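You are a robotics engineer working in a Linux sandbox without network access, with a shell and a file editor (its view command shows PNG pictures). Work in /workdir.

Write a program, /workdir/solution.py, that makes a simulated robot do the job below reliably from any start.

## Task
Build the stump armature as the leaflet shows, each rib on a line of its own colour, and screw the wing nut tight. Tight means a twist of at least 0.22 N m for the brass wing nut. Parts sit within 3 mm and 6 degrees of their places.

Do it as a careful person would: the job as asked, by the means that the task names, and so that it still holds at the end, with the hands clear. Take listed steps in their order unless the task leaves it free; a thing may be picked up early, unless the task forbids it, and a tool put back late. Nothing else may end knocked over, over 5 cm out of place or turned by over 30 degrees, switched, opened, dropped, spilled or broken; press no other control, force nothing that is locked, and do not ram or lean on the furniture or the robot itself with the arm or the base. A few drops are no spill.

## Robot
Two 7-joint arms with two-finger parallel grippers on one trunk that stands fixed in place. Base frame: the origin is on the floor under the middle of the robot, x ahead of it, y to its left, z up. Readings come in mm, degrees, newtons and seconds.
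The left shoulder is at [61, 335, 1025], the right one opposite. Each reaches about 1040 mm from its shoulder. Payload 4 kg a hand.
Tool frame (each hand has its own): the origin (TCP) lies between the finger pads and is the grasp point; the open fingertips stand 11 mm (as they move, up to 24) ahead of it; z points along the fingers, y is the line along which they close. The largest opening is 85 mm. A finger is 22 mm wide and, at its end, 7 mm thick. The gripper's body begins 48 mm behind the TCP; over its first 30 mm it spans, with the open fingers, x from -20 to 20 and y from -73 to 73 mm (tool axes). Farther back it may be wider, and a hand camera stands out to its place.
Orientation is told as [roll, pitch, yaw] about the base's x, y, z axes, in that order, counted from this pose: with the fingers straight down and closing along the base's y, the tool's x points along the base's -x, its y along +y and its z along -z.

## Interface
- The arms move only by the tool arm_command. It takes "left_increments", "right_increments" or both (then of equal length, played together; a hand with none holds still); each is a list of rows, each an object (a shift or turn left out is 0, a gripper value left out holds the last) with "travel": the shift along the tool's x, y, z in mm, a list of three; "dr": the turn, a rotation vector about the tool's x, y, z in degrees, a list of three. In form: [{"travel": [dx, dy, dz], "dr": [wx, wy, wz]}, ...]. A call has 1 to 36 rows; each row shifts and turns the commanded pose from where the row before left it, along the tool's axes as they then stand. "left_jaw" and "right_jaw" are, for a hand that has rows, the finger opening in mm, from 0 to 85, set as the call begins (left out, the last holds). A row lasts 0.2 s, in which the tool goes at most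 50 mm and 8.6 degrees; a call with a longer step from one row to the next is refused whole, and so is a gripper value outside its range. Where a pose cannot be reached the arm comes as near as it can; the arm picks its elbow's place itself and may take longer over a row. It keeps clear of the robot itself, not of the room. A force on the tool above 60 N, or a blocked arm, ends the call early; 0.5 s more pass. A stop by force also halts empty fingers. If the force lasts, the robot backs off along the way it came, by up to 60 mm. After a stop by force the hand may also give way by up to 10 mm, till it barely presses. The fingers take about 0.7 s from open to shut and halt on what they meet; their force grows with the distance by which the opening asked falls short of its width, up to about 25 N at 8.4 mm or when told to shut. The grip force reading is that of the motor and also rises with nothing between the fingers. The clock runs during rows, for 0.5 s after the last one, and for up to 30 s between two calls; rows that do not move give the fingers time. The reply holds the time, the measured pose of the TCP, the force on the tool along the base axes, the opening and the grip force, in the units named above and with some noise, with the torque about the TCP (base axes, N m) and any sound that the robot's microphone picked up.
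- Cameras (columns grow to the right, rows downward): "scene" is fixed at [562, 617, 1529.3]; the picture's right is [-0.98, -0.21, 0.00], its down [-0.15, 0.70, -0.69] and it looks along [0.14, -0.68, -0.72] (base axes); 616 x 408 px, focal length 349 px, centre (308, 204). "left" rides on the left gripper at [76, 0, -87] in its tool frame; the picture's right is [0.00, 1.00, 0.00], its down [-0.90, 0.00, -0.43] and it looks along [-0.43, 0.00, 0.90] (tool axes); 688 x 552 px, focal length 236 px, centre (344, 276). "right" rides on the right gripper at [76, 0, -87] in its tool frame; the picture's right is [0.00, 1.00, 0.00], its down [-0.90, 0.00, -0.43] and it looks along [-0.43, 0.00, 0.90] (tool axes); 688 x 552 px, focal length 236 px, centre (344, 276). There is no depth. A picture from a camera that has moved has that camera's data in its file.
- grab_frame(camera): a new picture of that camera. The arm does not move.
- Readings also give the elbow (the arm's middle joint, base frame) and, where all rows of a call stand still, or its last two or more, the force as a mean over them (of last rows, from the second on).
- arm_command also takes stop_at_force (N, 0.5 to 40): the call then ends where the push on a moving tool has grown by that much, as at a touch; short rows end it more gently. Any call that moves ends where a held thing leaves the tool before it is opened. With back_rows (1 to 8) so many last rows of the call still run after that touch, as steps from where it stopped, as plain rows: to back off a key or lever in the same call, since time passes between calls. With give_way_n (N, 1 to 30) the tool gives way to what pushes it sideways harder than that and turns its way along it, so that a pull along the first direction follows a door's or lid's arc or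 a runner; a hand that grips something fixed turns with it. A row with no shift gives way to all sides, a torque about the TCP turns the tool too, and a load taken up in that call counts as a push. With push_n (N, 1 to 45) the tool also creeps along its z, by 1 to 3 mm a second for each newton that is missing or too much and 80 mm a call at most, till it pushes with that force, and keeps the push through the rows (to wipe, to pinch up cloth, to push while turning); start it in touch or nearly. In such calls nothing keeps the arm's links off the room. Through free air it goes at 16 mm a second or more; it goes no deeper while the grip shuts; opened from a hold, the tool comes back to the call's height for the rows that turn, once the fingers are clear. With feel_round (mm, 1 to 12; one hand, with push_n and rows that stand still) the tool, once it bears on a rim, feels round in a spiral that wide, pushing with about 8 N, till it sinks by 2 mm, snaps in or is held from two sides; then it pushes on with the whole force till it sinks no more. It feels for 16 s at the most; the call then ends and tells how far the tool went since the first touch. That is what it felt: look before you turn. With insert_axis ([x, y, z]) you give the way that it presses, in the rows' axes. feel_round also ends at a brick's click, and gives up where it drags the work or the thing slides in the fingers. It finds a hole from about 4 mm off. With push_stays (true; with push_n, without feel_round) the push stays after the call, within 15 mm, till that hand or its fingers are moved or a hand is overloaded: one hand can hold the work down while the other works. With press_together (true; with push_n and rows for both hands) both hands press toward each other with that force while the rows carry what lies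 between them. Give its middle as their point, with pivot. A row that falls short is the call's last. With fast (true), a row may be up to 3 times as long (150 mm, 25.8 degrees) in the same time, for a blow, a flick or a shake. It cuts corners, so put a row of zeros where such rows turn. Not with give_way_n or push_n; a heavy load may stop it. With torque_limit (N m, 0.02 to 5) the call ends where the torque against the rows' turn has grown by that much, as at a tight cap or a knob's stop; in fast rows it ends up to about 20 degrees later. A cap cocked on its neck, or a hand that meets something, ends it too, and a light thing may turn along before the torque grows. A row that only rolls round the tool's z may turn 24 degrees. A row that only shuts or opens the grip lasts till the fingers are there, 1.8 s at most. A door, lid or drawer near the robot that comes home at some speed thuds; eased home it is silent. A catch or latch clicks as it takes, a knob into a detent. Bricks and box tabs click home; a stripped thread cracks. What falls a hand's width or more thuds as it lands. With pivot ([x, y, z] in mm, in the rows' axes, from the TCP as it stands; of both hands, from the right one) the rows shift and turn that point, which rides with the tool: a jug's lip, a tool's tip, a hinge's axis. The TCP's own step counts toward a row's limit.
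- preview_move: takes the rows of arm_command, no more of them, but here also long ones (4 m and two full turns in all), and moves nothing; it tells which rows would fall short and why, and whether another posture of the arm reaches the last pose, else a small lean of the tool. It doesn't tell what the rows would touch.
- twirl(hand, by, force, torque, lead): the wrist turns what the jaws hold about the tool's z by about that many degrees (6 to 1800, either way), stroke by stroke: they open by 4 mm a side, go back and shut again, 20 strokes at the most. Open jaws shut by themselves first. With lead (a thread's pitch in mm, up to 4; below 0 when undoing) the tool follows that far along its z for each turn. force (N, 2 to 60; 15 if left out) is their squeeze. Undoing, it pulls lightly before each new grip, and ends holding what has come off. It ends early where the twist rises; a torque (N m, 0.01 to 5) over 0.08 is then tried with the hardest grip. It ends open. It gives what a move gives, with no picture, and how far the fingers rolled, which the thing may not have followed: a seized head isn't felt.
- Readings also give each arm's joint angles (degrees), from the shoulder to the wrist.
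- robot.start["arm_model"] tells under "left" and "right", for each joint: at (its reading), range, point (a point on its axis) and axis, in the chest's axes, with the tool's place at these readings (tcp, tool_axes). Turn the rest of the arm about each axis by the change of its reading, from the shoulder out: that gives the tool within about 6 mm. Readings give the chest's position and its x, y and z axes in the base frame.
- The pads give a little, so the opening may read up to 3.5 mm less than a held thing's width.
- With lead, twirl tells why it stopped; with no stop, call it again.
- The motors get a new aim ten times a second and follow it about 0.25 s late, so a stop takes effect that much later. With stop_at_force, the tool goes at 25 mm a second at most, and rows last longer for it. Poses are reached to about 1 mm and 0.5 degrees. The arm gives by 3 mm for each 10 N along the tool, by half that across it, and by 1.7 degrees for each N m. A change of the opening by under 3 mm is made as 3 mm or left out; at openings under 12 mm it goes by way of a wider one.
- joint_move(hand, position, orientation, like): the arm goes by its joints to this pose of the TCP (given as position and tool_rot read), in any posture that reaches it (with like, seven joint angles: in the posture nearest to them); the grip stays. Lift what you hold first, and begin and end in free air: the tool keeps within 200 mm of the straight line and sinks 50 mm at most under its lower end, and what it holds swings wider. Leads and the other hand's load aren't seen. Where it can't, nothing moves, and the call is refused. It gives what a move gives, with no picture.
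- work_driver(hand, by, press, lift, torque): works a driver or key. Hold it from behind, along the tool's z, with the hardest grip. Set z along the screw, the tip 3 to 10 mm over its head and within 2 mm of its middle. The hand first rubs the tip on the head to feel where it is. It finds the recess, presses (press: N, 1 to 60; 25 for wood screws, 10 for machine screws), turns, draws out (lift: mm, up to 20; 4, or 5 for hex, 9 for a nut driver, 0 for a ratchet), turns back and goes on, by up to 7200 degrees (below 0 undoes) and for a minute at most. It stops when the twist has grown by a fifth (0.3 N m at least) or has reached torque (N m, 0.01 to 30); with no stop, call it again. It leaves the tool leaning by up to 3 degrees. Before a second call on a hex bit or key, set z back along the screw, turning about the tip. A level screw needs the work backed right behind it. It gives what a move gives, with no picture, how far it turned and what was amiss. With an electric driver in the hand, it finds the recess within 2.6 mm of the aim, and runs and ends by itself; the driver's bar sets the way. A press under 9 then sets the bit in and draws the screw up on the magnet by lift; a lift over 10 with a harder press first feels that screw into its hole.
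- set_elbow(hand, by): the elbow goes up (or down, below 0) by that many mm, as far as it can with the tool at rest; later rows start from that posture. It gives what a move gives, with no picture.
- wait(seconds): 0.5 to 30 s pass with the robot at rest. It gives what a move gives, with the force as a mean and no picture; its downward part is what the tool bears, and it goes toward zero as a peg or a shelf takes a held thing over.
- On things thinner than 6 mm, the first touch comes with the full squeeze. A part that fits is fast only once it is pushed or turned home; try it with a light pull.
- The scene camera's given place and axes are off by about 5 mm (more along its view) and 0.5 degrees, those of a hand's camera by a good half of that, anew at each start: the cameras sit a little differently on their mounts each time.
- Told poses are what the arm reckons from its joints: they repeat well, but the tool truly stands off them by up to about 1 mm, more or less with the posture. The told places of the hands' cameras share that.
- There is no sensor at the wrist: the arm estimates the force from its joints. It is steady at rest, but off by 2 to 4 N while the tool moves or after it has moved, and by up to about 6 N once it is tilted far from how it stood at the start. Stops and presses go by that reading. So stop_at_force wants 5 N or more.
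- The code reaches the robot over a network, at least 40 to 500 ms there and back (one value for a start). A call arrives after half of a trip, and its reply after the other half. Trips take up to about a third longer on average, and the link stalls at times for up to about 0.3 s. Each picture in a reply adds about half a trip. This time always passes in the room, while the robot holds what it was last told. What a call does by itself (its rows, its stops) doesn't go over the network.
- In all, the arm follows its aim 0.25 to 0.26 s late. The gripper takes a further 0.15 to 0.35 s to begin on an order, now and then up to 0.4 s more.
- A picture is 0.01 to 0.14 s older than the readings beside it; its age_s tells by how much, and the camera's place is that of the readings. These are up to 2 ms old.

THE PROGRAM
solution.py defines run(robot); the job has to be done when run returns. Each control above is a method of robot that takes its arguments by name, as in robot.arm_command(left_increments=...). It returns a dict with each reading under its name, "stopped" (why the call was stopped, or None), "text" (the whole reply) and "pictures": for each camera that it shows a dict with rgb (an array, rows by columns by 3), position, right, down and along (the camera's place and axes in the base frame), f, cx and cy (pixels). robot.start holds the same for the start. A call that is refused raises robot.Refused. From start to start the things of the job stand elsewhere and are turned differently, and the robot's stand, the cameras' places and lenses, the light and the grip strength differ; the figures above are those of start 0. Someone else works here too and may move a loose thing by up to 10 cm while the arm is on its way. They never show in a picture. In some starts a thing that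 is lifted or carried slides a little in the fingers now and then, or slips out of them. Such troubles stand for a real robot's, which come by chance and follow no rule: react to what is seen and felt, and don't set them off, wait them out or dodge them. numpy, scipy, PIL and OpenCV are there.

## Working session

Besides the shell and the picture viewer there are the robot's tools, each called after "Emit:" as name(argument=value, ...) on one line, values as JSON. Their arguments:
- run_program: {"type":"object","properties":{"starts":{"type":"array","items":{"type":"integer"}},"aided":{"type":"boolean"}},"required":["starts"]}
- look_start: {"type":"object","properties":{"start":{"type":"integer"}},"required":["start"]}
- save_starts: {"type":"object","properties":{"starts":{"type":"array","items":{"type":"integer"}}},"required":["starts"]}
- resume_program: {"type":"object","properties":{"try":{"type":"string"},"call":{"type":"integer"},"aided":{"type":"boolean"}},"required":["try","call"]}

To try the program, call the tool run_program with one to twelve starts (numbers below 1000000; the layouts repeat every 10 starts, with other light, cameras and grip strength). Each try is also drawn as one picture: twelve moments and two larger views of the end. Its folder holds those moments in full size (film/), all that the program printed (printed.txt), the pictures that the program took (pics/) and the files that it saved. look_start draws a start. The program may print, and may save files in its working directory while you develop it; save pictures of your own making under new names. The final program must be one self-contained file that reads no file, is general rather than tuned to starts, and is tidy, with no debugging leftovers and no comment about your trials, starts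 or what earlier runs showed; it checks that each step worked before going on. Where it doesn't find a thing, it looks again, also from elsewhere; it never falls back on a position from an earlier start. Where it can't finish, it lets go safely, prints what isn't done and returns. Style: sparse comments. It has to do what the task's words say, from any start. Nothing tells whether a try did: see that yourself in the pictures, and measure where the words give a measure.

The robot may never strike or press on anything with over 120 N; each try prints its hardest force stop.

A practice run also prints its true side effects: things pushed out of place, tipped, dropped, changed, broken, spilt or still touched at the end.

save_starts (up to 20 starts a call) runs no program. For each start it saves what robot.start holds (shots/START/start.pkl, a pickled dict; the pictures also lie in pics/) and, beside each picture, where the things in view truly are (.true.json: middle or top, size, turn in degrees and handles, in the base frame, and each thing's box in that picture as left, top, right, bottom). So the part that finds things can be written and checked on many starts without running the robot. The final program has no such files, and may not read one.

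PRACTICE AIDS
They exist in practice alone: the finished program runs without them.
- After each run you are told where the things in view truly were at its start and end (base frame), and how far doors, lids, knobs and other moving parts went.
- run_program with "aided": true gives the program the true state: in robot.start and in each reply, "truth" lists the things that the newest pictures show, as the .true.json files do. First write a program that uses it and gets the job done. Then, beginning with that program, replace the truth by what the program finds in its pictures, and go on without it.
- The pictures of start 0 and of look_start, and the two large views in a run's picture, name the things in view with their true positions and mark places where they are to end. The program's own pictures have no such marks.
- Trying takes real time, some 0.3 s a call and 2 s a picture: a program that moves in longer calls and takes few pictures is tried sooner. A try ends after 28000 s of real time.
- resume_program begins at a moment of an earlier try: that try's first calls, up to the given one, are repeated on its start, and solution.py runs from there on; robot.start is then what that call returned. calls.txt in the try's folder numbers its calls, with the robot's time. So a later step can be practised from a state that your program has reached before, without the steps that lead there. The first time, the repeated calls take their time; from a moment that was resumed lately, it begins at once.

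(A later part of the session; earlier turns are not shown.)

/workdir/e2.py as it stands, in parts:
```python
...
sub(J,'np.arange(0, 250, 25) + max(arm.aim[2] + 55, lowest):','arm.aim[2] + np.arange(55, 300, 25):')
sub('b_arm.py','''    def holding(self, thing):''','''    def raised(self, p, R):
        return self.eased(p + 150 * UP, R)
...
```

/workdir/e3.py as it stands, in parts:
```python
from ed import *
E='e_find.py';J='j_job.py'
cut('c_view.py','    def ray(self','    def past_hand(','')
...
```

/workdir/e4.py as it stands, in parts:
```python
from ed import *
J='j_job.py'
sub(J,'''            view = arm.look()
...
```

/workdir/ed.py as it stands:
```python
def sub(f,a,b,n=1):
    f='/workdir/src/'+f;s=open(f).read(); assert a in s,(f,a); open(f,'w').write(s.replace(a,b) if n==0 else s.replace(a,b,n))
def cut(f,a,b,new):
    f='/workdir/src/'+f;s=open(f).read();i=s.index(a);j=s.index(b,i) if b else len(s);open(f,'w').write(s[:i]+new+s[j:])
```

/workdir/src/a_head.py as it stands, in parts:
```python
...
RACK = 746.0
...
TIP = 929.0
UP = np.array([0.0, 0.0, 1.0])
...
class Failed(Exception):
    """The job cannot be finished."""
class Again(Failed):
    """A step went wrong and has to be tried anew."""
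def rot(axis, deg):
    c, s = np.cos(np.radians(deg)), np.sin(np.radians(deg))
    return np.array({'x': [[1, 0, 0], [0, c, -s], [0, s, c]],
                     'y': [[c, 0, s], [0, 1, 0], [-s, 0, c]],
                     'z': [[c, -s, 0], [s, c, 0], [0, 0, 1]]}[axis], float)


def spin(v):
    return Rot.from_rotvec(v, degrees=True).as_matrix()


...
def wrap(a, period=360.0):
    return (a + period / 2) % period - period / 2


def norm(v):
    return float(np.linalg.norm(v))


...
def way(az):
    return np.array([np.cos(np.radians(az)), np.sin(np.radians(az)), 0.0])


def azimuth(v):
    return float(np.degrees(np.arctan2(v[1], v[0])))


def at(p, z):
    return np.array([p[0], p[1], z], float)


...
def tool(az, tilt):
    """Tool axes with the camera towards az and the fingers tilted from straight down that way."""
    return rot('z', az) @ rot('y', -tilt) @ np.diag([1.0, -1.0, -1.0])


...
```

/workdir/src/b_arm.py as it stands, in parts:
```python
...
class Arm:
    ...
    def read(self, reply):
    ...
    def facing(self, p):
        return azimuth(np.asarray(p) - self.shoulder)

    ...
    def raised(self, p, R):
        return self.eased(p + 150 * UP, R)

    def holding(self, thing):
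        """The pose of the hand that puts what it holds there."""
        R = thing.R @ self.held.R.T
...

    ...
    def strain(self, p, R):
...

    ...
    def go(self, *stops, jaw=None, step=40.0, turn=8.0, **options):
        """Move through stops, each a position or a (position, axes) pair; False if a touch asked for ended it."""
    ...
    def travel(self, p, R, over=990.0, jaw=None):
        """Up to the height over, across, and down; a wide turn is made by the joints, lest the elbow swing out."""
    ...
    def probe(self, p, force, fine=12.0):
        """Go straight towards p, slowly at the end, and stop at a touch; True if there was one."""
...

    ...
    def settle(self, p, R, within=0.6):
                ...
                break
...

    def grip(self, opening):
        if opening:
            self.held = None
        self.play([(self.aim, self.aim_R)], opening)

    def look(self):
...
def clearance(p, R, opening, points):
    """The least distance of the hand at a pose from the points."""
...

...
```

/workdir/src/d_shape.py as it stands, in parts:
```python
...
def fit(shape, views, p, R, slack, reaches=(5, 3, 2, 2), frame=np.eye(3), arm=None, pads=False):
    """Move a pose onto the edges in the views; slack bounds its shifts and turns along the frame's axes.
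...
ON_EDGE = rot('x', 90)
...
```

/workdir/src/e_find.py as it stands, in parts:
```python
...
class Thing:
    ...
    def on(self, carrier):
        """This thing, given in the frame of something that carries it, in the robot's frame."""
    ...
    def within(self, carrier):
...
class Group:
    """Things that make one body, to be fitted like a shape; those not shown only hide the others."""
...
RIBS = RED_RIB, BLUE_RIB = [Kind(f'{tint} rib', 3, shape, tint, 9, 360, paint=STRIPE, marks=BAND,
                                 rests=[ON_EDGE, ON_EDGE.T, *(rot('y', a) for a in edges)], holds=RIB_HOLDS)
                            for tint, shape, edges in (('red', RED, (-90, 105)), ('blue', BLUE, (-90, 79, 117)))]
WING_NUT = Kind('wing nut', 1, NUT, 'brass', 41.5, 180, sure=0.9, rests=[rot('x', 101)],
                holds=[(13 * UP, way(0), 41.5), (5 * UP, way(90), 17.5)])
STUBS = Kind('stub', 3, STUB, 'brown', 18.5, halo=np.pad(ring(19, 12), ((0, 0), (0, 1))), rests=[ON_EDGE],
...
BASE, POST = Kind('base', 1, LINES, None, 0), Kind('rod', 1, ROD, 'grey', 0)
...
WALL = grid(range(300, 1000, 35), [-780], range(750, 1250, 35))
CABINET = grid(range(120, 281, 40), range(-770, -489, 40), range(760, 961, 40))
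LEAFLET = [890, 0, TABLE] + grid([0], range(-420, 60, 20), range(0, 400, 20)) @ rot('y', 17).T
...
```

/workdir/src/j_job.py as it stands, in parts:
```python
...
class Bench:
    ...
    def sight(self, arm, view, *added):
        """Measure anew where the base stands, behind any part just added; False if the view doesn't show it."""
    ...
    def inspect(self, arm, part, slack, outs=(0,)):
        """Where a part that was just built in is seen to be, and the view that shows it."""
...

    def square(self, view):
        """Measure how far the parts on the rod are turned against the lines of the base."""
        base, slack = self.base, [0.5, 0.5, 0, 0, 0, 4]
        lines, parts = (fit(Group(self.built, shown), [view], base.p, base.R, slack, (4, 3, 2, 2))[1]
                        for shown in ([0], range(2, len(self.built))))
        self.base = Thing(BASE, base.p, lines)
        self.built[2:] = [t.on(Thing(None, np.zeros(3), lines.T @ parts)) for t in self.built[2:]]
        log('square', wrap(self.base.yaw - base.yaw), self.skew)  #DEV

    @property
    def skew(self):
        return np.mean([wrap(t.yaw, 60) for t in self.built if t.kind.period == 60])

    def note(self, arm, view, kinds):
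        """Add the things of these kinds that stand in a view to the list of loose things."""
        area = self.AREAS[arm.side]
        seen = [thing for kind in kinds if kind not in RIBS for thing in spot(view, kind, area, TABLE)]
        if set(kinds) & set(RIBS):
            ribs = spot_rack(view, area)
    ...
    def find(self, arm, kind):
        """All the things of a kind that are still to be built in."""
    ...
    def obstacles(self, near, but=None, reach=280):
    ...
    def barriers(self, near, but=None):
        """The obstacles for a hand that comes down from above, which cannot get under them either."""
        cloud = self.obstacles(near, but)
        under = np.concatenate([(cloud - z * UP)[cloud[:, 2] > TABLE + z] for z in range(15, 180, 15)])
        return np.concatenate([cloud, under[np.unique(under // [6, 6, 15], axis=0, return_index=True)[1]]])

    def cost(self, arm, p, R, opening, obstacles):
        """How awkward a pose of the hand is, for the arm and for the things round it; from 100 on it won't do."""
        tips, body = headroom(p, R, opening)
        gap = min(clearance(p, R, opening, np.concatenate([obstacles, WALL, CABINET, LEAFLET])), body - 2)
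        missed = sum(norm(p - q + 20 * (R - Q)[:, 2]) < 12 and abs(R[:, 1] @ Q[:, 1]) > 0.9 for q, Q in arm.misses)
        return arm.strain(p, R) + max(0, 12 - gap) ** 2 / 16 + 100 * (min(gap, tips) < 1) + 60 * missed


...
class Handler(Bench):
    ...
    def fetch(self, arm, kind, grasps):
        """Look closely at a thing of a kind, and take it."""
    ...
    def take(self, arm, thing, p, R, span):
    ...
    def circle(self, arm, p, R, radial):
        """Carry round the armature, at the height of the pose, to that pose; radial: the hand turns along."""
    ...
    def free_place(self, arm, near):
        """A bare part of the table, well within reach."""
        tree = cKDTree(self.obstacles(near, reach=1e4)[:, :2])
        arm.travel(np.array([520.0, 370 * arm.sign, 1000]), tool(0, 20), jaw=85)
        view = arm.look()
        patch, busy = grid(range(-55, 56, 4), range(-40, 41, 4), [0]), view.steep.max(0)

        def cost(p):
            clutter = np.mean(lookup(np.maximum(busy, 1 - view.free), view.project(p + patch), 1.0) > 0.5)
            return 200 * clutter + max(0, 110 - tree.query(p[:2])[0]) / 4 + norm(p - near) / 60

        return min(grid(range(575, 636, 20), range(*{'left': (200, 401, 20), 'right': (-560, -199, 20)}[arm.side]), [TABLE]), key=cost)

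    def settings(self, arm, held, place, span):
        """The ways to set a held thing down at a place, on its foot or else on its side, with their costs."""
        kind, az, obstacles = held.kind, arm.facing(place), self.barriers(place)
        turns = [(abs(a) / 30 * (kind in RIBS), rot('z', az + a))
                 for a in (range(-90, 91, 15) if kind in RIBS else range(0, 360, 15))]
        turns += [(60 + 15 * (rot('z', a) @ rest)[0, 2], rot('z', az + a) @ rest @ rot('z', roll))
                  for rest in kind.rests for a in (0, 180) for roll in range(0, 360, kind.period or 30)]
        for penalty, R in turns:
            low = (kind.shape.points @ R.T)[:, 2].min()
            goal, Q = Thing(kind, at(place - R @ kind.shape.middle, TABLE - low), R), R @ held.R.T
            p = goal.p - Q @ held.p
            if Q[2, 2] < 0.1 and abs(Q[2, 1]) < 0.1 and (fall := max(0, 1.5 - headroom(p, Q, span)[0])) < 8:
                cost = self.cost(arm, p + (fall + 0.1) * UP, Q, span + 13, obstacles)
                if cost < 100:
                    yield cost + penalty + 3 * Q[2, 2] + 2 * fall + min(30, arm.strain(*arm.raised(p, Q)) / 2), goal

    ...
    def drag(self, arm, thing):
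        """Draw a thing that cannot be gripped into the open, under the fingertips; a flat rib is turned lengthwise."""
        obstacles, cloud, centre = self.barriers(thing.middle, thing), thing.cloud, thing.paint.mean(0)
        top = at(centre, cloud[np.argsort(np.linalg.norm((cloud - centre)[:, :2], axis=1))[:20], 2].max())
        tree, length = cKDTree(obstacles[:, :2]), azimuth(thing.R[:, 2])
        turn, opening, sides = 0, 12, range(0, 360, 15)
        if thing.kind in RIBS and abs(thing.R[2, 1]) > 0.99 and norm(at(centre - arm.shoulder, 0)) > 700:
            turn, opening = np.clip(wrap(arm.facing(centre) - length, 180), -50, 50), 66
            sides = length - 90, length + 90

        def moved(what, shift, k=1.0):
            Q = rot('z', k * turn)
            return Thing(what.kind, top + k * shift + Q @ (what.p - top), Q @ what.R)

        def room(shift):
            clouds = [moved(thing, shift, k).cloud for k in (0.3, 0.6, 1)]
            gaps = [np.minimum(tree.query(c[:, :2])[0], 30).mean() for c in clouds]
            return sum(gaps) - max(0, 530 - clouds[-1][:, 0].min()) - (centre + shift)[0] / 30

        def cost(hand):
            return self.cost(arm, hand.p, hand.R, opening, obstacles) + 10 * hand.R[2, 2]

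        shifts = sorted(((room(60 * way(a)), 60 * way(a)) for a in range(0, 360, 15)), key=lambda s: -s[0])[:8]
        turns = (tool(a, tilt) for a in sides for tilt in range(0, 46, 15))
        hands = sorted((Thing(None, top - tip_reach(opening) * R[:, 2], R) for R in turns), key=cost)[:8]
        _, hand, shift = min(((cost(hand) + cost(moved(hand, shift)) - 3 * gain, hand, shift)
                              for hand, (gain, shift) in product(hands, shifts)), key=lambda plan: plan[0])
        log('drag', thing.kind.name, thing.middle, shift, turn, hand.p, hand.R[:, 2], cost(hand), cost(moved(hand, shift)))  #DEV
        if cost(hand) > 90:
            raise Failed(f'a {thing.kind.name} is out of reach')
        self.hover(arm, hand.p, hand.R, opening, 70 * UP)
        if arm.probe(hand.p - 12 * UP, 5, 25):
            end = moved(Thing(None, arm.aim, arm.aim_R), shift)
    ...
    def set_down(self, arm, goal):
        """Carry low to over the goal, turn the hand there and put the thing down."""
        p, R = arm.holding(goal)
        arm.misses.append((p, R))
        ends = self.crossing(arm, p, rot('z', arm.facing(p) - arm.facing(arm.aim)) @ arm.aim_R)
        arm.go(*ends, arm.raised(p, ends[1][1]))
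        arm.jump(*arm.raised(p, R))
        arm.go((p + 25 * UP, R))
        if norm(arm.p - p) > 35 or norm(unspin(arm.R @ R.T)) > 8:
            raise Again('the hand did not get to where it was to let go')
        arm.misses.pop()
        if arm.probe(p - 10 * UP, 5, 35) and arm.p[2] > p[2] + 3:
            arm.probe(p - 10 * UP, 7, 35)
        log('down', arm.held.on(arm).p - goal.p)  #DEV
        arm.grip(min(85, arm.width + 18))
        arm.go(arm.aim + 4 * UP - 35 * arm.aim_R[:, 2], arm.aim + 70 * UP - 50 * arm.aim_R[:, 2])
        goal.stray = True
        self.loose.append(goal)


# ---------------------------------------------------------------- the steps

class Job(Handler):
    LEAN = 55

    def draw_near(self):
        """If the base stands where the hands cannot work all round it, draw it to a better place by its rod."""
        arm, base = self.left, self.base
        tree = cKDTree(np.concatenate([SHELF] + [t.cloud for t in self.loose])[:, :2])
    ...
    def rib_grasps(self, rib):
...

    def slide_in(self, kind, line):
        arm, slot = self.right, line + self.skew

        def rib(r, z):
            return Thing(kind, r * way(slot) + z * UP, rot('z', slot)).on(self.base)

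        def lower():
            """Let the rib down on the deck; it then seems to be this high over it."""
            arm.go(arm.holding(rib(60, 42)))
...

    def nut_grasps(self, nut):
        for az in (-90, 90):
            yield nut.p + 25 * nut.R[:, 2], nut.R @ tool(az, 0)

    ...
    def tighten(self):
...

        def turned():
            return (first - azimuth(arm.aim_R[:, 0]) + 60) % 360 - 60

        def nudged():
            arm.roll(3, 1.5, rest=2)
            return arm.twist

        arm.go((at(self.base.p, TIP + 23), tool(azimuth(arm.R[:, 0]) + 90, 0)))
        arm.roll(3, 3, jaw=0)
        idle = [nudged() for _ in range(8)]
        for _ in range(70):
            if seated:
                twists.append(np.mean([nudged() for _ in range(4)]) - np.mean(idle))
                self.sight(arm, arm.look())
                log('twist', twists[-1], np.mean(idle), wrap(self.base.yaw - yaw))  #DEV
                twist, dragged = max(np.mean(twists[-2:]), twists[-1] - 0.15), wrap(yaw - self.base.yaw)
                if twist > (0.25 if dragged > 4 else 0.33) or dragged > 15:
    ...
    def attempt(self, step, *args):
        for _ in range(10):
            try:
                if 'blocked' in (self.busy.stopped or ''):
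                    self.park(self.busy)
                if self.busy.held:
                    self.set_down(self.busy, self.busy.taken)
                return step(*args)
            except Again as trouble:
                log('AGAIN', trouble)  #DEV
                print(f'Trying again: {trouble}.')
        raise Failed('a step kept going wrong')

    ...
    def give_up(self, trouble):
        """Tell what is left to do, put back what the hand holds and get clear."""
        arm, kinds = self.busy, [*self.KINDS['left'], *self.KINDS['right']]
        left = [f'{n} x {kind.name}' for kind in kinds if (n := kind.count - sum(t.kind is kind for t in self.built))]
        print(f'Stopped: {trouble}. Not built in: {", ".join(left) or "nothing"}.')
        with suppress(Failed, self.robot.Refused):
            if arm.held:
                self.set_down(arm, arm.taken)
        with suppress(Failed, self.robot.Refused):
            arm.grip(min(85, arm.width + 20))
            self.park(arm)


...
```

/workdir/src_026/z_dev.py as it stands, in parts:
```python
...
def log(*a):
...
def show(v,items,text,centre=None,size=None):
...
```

View /workdir/v/a.jpg

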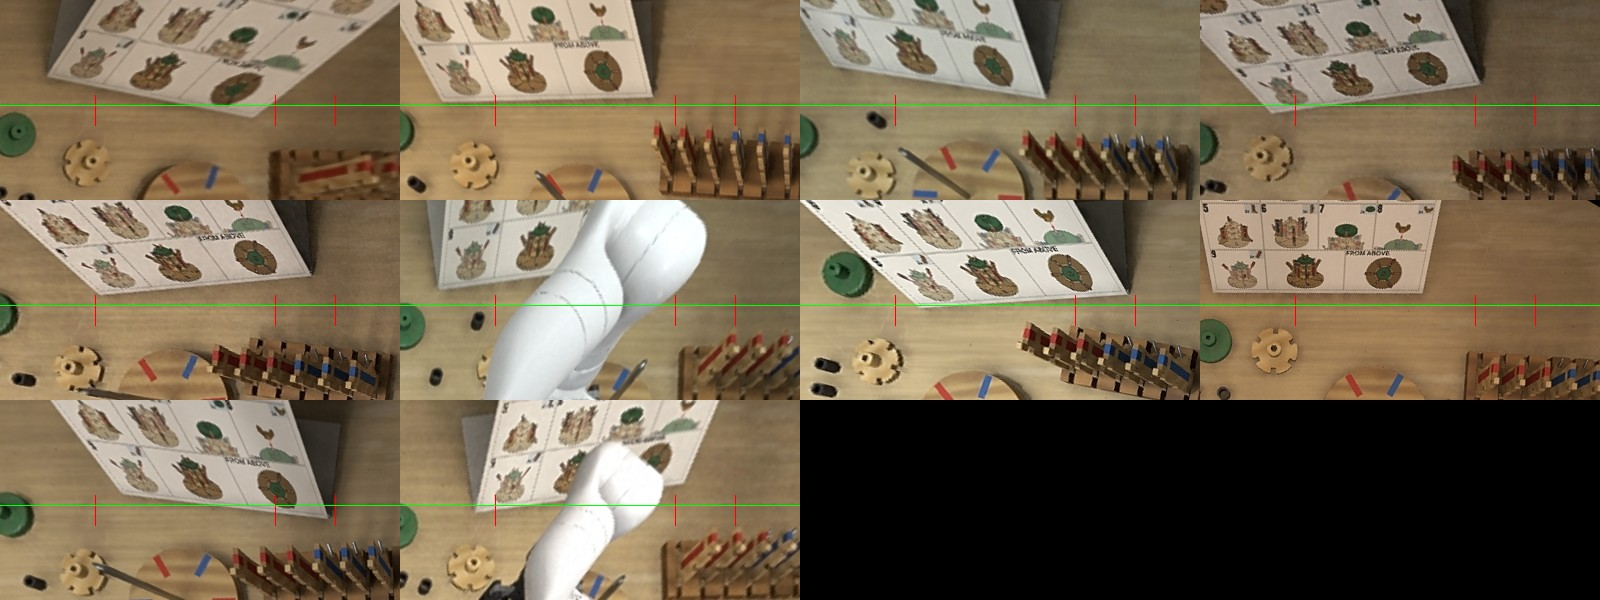

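```bash
cd /workdir; cp -r src src_033; python3 - <<'E'
from ed import *
J='j_job.py'
cut(J,"    def square(self, view):","    @property\n    def skew",'''    def square(self, arm, view, rib):
        """Measure how far the parts on the rod, a new rib with them, are turned against the lines of the base."""
        if sum(t.kind in RIBS for t in self.built) > 4:  # From above, six ribs hide the lines.
            az = arm.facing(self.base.p)
            arm.travel(at(self.base.p, 930) - 180 * way(az), tool(az, 30))
            self.sight(arm, view := arm.look(), rib)
        base, things = self.base, self.built + [rib]
        lines, parts = (max((fit(Group(things, shown), [view], base.p, base.R @ rot('z', a), [0.5, 0.5, 0, 0, 0, 4],
                                 (4, 3, 2, 2)) for a in (0, -3, 3)), key=lambda f: f[2])[1]
                        for shown in ([0], range(2, len(self.built))))
        self.base = Thing(BASE, base.p, lines)
        self.turn_parts(azimuth(lines.T @ parts[:, 0]))
        log('square', wrap(self.base.yaw - base.yaw), self.skew, self.base.yaw)  #DEV
        show(view, [(Group(things, [0]), base.p, lines)], 'lines', centre=base.p, size=240)  #DEV

    def turn_parts(self, by):
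        self.built[2:] = [t.on(Thing(None, np.zeros(3), rot('z', by))) for t in self.built[2:]]

''')
cut(J,"    def slide_in(self, kind, line):","    def nut_grasps(",'''    def slot(self, kind, line, r=24.0, z=0.0):
        """A rib in line with the slots, with its inner edge r from the rod and its foot z over the deck."""
        az = line + self.skew
        return Thing(kind, r * way(az) + z * UP, rot('z', az)).on(self.base)

    def push_in(self, arm, line, z):
        """Slide the held rib in, then rock the hand so that the foot gets home as well as the top."""
        goal = self.slot(arm.held.kind, line, 21, z)
        arm.probe(arm.holding(goal)[0], 7, 16)
        log('deck', z, 'in', arm.held.on(arm).within(goal).p + [21, 0, 0])  #DEV
        if arm.held.on(arm).within(goal).p[0] > 10:
            return False
        pads, turn = arm.aim + 12 * arm.aim_R[:, 2], spin(4 * goal.R[:, 1])
        arm.go((pads + turn @ (arm.aim - pads), turn @ arm.aim_R), turn=1.5)
        return True

    def bring_rib(self, arm, kind, line):
        def pose(r, z):
            return arm.holding(self.slot(kind, line, r, z))

        def lower():
            """Let the rib down on the deck; it then seems to be this high over it."""
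            arm.go(pose(60, 42))
            if not arm.probe(arm.aim - 54 * UP, 6, 54):
                raise Again('a rib did not meet the base')
            return arm.held.on(arm).p[2] - self.base.p[2]

        self.fetch(arm, kind, self.rib_grasps)
        self.circle(arm, *pose(62, 46), radial=True)
        gripped = arm.held
        for lift in (0.6, 1.3, 0.1, 0.6):
            self.sight(arm, arm.look())
            if (z := lower()) > 12 and arm.held is gripped:  # A rib that slides this far also swings its foot outward.
                log('slid', z)  #DEV
                arm.go(arm.aim + 40 * UP)
                arm.held = Thing(kind, np.array([22, 0, -z]), rot('y', -12)).on(gripped)
                z = lower()
            arm.settle(*pose(56, z + lift))
            if self.push_in(arm, line, z + lift):
                return
            arm.go(pose(62, z + lift), pose(62, 46))
        raise Again('a rib did not go into its slots')

    def slide_in(self, kind, line):
        """Fit a rib and, by it, keep the parts on the lines: a little to the left, as the nut will drag them right."""
        arm = self.right
        if there := [t for t in self.find(arm, kind) if t.lean < 8 and norm(t.p - self.slot(kind, line, 30).p) < 20]:
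            self.loose.remove(there[0])
        else:
            self.bring_rib(arm, kind, line)
        for tries in range(4, -1, -1):
            arm.grip(22)
            arm.go(arm.aim + 50 * UP)
            centre, due = self.base.p, self.slot(kind, line).within(self.base)
            seen, view = self.inspect(arm, due, [8, 3, 0, 1, 3, 3], range(0, 57, 7))
            self.square(arm, view, seen)
            r, turn = norm(seen.p), 0.4 - self.skew
            if r < 25.6 and abs(turn) < 1.4 or r < 27 and tries < 2:
                return self.built.append(self.slot(kind, line).within(self.base))
            if not tries:
                raise Failed('a rib would not go home')
            self.base, r = Thing(BASE, centre, self.base.R), max(24, r - 1)
            rib = self.slot(kind, line, r)
            p, R = next(self.rib_grasps(rib))
            arm.travel(p + 45 * UP, R, 975, jaw=22)
            self.take(arm, rib, p, R, kind.span)
            self.turn_parts(turn)
            arm.go(arm.holding(self.slot(kind, line, r, 0.3)))
            self.push_in(arm, line, 0.3)

''')
# tighten: centre the hand
sub(J,"        arm.go((at(self.base.p, TIP + 23), tool(azimuth(arm.R[:, 0]) + 90, 0)))\n","        arm.settle(at(self.base.p, TIP + 23), tool(azimuth(arm.R[:, 0]) + 90, 0))\n")
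# put back
sub(J,"        arm.travel(np.array([520.0, 370 * arm.sign, 1000]), tool(0, 20), jaw=85)\n","        z = 1070 if arm.held else 1000\n        arm.travel(np.array([520.0, 370 * arm.sign, z]), tool(0, 20), z, jaw=None if arm.held else 85)\n")
sub(J,"        arm.go((p + 25 * UP, R))\n        if norm(arm.p - p) > 35","        arm.go((p + 25 * UP, R), step=20, stop_at_force=12)\n        if norm(arm.p - p) > 35")
sub(J,'''        self.loose.append(goal)

''','''        self.loose.append(goal)

    def put_back(self, arm):
        """Set what the hand holds where it was taken or, if that won't do, on a bare part of the table."""
        goal = arm.taken
        if goal.p[2] > RACK + 3 or self.cost(arm, *arm.holding(goal), arm.width + 13, self.barriers(goal.p)) > 55:
            settings = self.settings(arm, arm.held, self.free_place(arm, goal.p), arm.width)
            _, goal = min(settings, key=lambda setting: setting[0], default=(0, goal))
        self.set_down(arm, goal)

''')
sub(J,"self.set_down(self.busy, self.busy.taken)","self.put_back(self.busy)")
sub(J,"self.set_down(arm, arm.taken)","self.put_back(arm)")
sub(J,'''                if 'blocked' in (self.busy.stopped or ''):
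''','''                if 'blocked' in (self.busy.stopped or ''):
                    self.busy.raise_elbow()
''')
sub('b_arm.py',"    def grip(self, opening):",'''    def raise_elbow(self):
        with suppress(self.robot.Refused):
            self.read(self.robot.set_elbow(hand=self.side, by=250))
        self.aim, self.aim_R = self.p, self.R

    def grip(self, opening):''')
sub(J,"cloud = self.obstacles(near, but)\n","cloud = self.obstacles(near, but, 440)\n")
sub(J,"min(30, arm.strain(*arm.raised(p, Q)) / 2)","arm.strain(*arm.raised(p, Q)) / 2")
sub(J,'''                cost = self.cost(arm, p + (fall + 0.1) * UP, Q, span + 13, obstacles)
                if cost < 100:
                    yield cost + penalty + 3 * Q[2, 2] + 2 * fall + arm.strain(*arm.raised(p, Q)) / 2, goal''','''                cost = self.cost(arm, p + (fall + 0.1) * UP, Q, span + 13, obstacles)
                if (cost := cost + arm.strain(*arm.raised(p, Q)) / 2) < 100:
                    yield cost + penalty + 3 * Q[2, 2] + 2 * fall, goal''')
# leaflet soft
sub(J,"[obstacles, WALL, CABINET, LEAFLET])), body - 2)\n","[obstacles, WALL, CABINET])), body - 2)\n        tight = max(0, 12 - gap) ** 2 / 16 + max(0, 12 - clearance(p, R, opening, LEAFLET)) ** 2 / 4\n")
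sub(J,"arm.strain(p, R) + max(0, 12 - gap) ** 2 / 16 + 100","arm.strain(p, R) + tight + 100")
# drag
sub(J,'''        turn, opening, sides = 0, 12, range(0, 360, 15)
        if thing.kind in RIBS and abs(thing.R[2, 1]) > 0.99 and norm(at(centre - arm.shoulder, 0)) > 700:
            turn, opening = np.clip(wrap(arm.facing(centre) - length, 180), -50, 50), 66
            sides = length - 90, length + 90
''','''        obstacles, askew = obstacles[obstacles[:, 2] > top[2] + 4], wrap(arm.facing(centre) - length, 180)
        turn, opening, sides = 0, 12, range(0, 360, 15)
        far = norm(at(centre - arm.shoulder, 0)) > 700
        if thing.kind in RIBS and abs(thing.R[2, 1]) > 0.99 and far and abs(askew) > 50:
            turn, opening, sides = askew - 40 * np.sign(askew), 66, (length - 90, length + 90)
''')
sub(J,"for tilt in range(0, 46, 15))\n        hands","for tilt in range(0, 51, 10))\n        hands")
sub('e_find.py',"rests=[rot('x', 101)],\n                holds=[(13 * UP, way(0), 41.5), (5 * UP, way(90), 17.5)])","rests=[rot('x', 101), ON_EDGE],\n                holds=[(13 * UP, way(0), 41.5), (5 * UP, way(90), 17.5), (10 * UP, UP, 20)]\n                + [(13 * UP, way(a), 40) for a in (-20, 20)])")
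E
./mk.sh; python3 t48.py 033_start72:1384:blue_rib:871,-448,744 033_start79:2161:wing_nut:548,-416,747 033_start79:1914:wing_nut:559,-215,748 | cut -c1-330; python3 t42.py | head -4; python3 t25.py 1
```

```text
1816 solution.py
[ 872. -448.  744.] [[-0.73, -0.01, 0.69], [-0.69, 0.0, -0.73], [0.0, -1.0, -0.01]] low 738.5246555666693
 holds [(1508, np.float64(-0.7), 45), (1507, np.float64(-0.9), 45), (1042, np.float64(-1.0), 45), (1040, np.float64(-1.0), 45), (1042, np.float64(-1.0), 45), (48, np.float64(-0.9), 45), (44, np.float64(-0.7), 45), (153, np.float64(-0.7), 45), (48, np.float64(-0.9), 45), (1042, np.float64(-1.0), 45), (1040, np.float64(-1.0), 45),
blue rib  [ 872. -448.  744.] az -47 holds 6 cost 108=45+63 span 45 z -0.71 -> lean 90 zQ -0.70 camz 0.7 0.7 0.3s
[ 549. -417.  748.] [[-0.01, 0.01, -1.0], [0.93, 0.38, -0.01], [0.38, -0.93, -0.02]] low 737.993195027989
 holds [(6, np.float64(-0.7), 20), (5, np.float64(-0.9), 20), (4, np.float64(-1.0), 20), (3, np.float64(-1.0), 20), (4, np.float64(-1.0), 20), (5, np.float64(-0.9), 20), (7, np.float64(-0.7), 20), (116, np.float64(-0.5), 20), (116, np.float64(-0.7), 20), (5, np.float64(-0.9), 20), (4, np.float64(-1.0), 20), (3, np.float64(-1.0),
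wing nut  [ 549. -417.  748.] az -179 holds 28 cost 15=8+6 span 40 z -0.87 -> lean 0 zQ -0.49 camz -0.5 0.9 0.9s
[ 559. -215.  748.] [[0.48, -0.21, -0.85], [-0.78, 0.35, -0.52], [0.41, 0.91, 0.01]] low 737.7664205732535
 holds [(115, np.float64(-0.7), 20), (114, np.float64(-0.9), 20), (13, np.float64(-1.0), 20), (4, np.float64(-1.0), 20), (113, np.float64(-1.0), 20), (114, np.float64(-0.9), 20), (116, np.float64(-0.7), 20), (116, np.float64(-0.5), 20), (116, np.float64(-0.7), 20), (114, np.float64(-0.9), 20), (113, np.float64(-1.0), 20), (4, np
wing nut  [ 559. -215.  748.] az -149 holds 6 cost 70=5+66 span 20 z -1.00 -> lean 90 zQ -0.91 camz 0.0 0.4 0.6s
022_start50 0/0(0.1s) 0/0(0.0s) 1/1(0.1s) 0/0(0.0s) 1/1(0.0s) 3/3(0.1s) 2/2(0.1s) 2/2(0.0s) 3/3(0.1s) 0/0(0.0s) 0/0(0.1s) 4/4(0.0s) 14697 8558
022_start51 0/0(0.1s) 0/0(0.0s) 0/0(0.1s) 1/1(0.0s) 1/1(0.0s) 3/3(0.1s) 3/3(0.0s) 2/2(0.0s) 3/3(0.1s) 0/0(0.0s) 0/0(0.1s) 0/0(0.0s) 14713 8500
022_start52 1/1(0.1s) 1/1(0.0s) 1/1(0.1s) 0/0(0.0s) 1/1(0.0s) 3/3(0.1s) 3/3(0.1s) 3/3(0.0s) 3/3(0.1s) 0/0(0.0s) 0/0(0.1s) 1/1(0.0s) 14825 8598
022_start53 1/1(0.1s) 0/0(0.0s) 1/1(0.1s) 0/0(0.0s) 1/1(0.0s) 3/3(0.1s) 2/2(0.0s) 3/3(0.0s) 3/3(0.1s) 0/0(0.0s) 0/0(0.1s) 0/0(0.0s) 14409 8345
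stub inv [ 585. -361.  762.] az 0 holds 37 cost 74=1+73 span 18 z -0.87 -> lean 90 zQ -0.50 camz -0.5 0.9 5.2s
stub inv [ 620. -345.  762.] az 0 holds 102 cost 74=1+73 span 18 z -0.87 -> lean 90 zQ -0.50 camz -0.5 0.9 6.3s
stub inv [ 623. -378.  762.] az 0 holds 42 cost 75=2+73 span 18 z -0.87 -> lean 90 zQ -0.50 camz -0.5 0.9 5.7s
stub  [ 547. -379.  749.] az 73 holds 24 cost 9=10+-0 span 18 z -0.87 -> lean 0 zQ -0.50 camz -0.5 0.9 1.6s
stub  [ 572. -292.  749.] az -17 holds 18 cost 65=7+58 span 18 z -0.97 -> lean 90 zQ -0.97 camz -0.3 -0.3 1.2s
stub  [ 617. -235.  749.] az 11 holds 0 None 0.6s
red rib flat [ 705. -292.  744.] az -104 holds 0 None 0.4s
red rib flat [ 688. -229.  744.] az 112 holds 0 None 0.4s
red rib flat [ 662. -249.  744.] az 93 holds 4 cost 19=10+9 span 45 z -1.00 -> lean 0 zQ -0.00 camz 0.0 -1.0 0.7s
red rib flat [ 724. -263.  744.] az 143 holds 20 cost 7=5+2 span 45 z -0.97 -> lean 0 zQ -0.26 camz 0.3 -1.0 1.5s
red rib roll20 [ 598. -240.  758.] az -167 holds 0 None 0.0s
red rib roll35 [ 758. -248.  766.] az -18 holds 0 None 0.0s
red rib roll50 [ 605. -288.  773.] az -44 holds 0 None 1.0s
red rib roll130 [ 597. -265.  773.] az 102 holds 38 cost 11=9+2 span 9 z -0.74 -> lean 0 zQ -0.26 camz 0.2 -1.0 4.1s
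red rib roll145 [ 717. -217.  766.] az 21 holds 15 None 1.9s
red rib roll160 [ 690. -283.  758.] az 71 holds 14 cost 14=10+4 span 45 z -0.94 -> lean 0 zQ -0.00 camz 0.0 1.0 1.6s
red rib edge [ 572. -272.  779.] az -48 holds 39 cost 4=0+4 span 9 z -0.97 -> lean 0 zQ -0.26 camz -0.3 1.0 2.3s
red rib edge [ 574. -384.  771.] az 17 holds 42 cost 3=0+3 span 9 z -0.87 -> lean 0 zQ -0.37 camz -0.5 0.9 2.6s
blue rib flat [ 585. -239.  744.] az 179 holds 3 cost 19=21+-1 span 45 z -0.71 -> lean 0 zQ -0.71 camz -0.7 0.7 0.5s
blue rib flat [ 716. -344.  744.] az 167 holds 0 None 0.4s
blue rib flat [ 570. -234.  744.] az -150 holds 29 cost 8=4+4 span 45 z -1.00 -> lean 0 zQ -0.00 camz 0.0 -1.0 1.6s
blue rib flat [ 745. -267.  744.] az 23 holds 21 cost 8=4+4 span 45 z -1.00 -> lean 0 zQ -0.00 camz 0.0 1.0 1.2s
blue rib roll20 [ 722. -204.  757.] az -110 holds 0 None 0.0s
blue rib roll35 [ 749. -208.  764.] az 13 holds 0 None 0.0s
blue rib roll50 [ 753. -247.  771.] az 167 holds 27 cost 12=8+4 span 9 z -0.74 -> lean 0 zQ -0.26 camz -0.2 1.0 1.7s
blue rib roll130 [ 705. -239.  768.] az -15 holds 0 None 2.4s
blue rib roll145 [ 741. -219.  762.] az 50 holds 12 cost 84=11+73 span 45 z -0.58 -> lean 90 zQ -0.71 camz 0.6 0.7 1.3s
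blue rib roll160 [ 644. -347.  754.] az 51 holds 24 cost 12=9+4 span 45 z -0.94 -> lean 0 zQ -0.00 camz 0.0 1.0 1.2s
blue rib edge [ 618. -244.  776.] az -173 holds 20 cost 5=1+4 span 9 z -0.97 -> lean 0 zQ -0.26 camz -0.3 1.0 2.2s
blue rib edge [ 594. -250.  777.] az 9 holds 30 cost 6=0+6 span 9 z -0.97 -> lean 0 zQ -0.12 camz -0.3 1.0 2.3s
```

```bash
cd /workdir; ls; wc -l src/*.py solution.py; cat mk.sh; cat lg.sh; ls runs 2>/dev/null | tail -5
```

```text
__pycache__
dv.py
e1.py
e2.py
e3.py
e4.py
ed.py
exp1.py
exp2.py
exp3.py
exp4.py
exp5.py
explore_old.py
fake.py
geo.py
kin.py
ld.py
lg.sh
lib0.py
lib1.py
mk.sh
mont.py
mounts.pkl
names.py
p1.py
p2.py
p3.py
p4.py
p5.py
p6.py
p7.py
p8.py
p9.py
pics
rs.py
rs2.py
runs
shots
solution.py
src
src_020
src_023
src_025
src_026
src_033
start0
t1.py
t10.py
t11.py
t12.py
t13.py
t14.py
t15.py
t16.py
t17.py
t18.py
t19.py
t2.py
t20.py
t21.py
t22.py
t23.py
t24.py
t25.py
t26.py
t27.py
t28.py
t29.py
t3.py
t30.py
t31.py
t32.py
t33.py
t34.py
t35.py
t36.py
t37.py
t38.py
t39.py
t4.py
t40.py
t41.py
t42.py
t43.py
t44.py
t45.py
t46.py
t47.py
t48.py
t49.py
t5.py
t6.py
t7.py
t8.py
t9.py
tr.sh
v
x41.py
x41a.py
    91 src/a_head.py
   238 src/b_arm.py
    97 src/c_view.py
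   228 src/d_shape.py
   251 src/e_find.py
   870 src/j_job.py
    41 src/z_dev.py
  1816 solution.py
  3632 total
#!/bin/sh
cd /workdir
if [ "$1" = final ]; then cat src/[a-y]_*.py | grep -v '#DEV' | sed 's/^#FIN//' > solution.py; else cat src/[a-z]_*.py > solution.py; fi
python3 -m py_compile solution.py && wc -l solution.py
#!/bin/sh
# lg.sh RUN : the events of a run
grep -E 'STEP|DROP|AGAIN|HUNTED|stand up|^[0-9]+ (down|drag|draw|slid)|REFUSED|Error|Failed|60 N|blocked|over the limit' runs/$1/log.txt | awk '/REFUSED/{if(r)next;r=1}!/REFUSED/{r=0}/STEP/{s=$0;next}{if(s)print s;s="";print}' | sed 's/\.[0-9]*\([],)]\)/\1/g; s/err.* F / F /; s/, /,/g' | cut -c1-${2:-170}
033_start70
033_start72
033_start75
033_start77
033_start79
```

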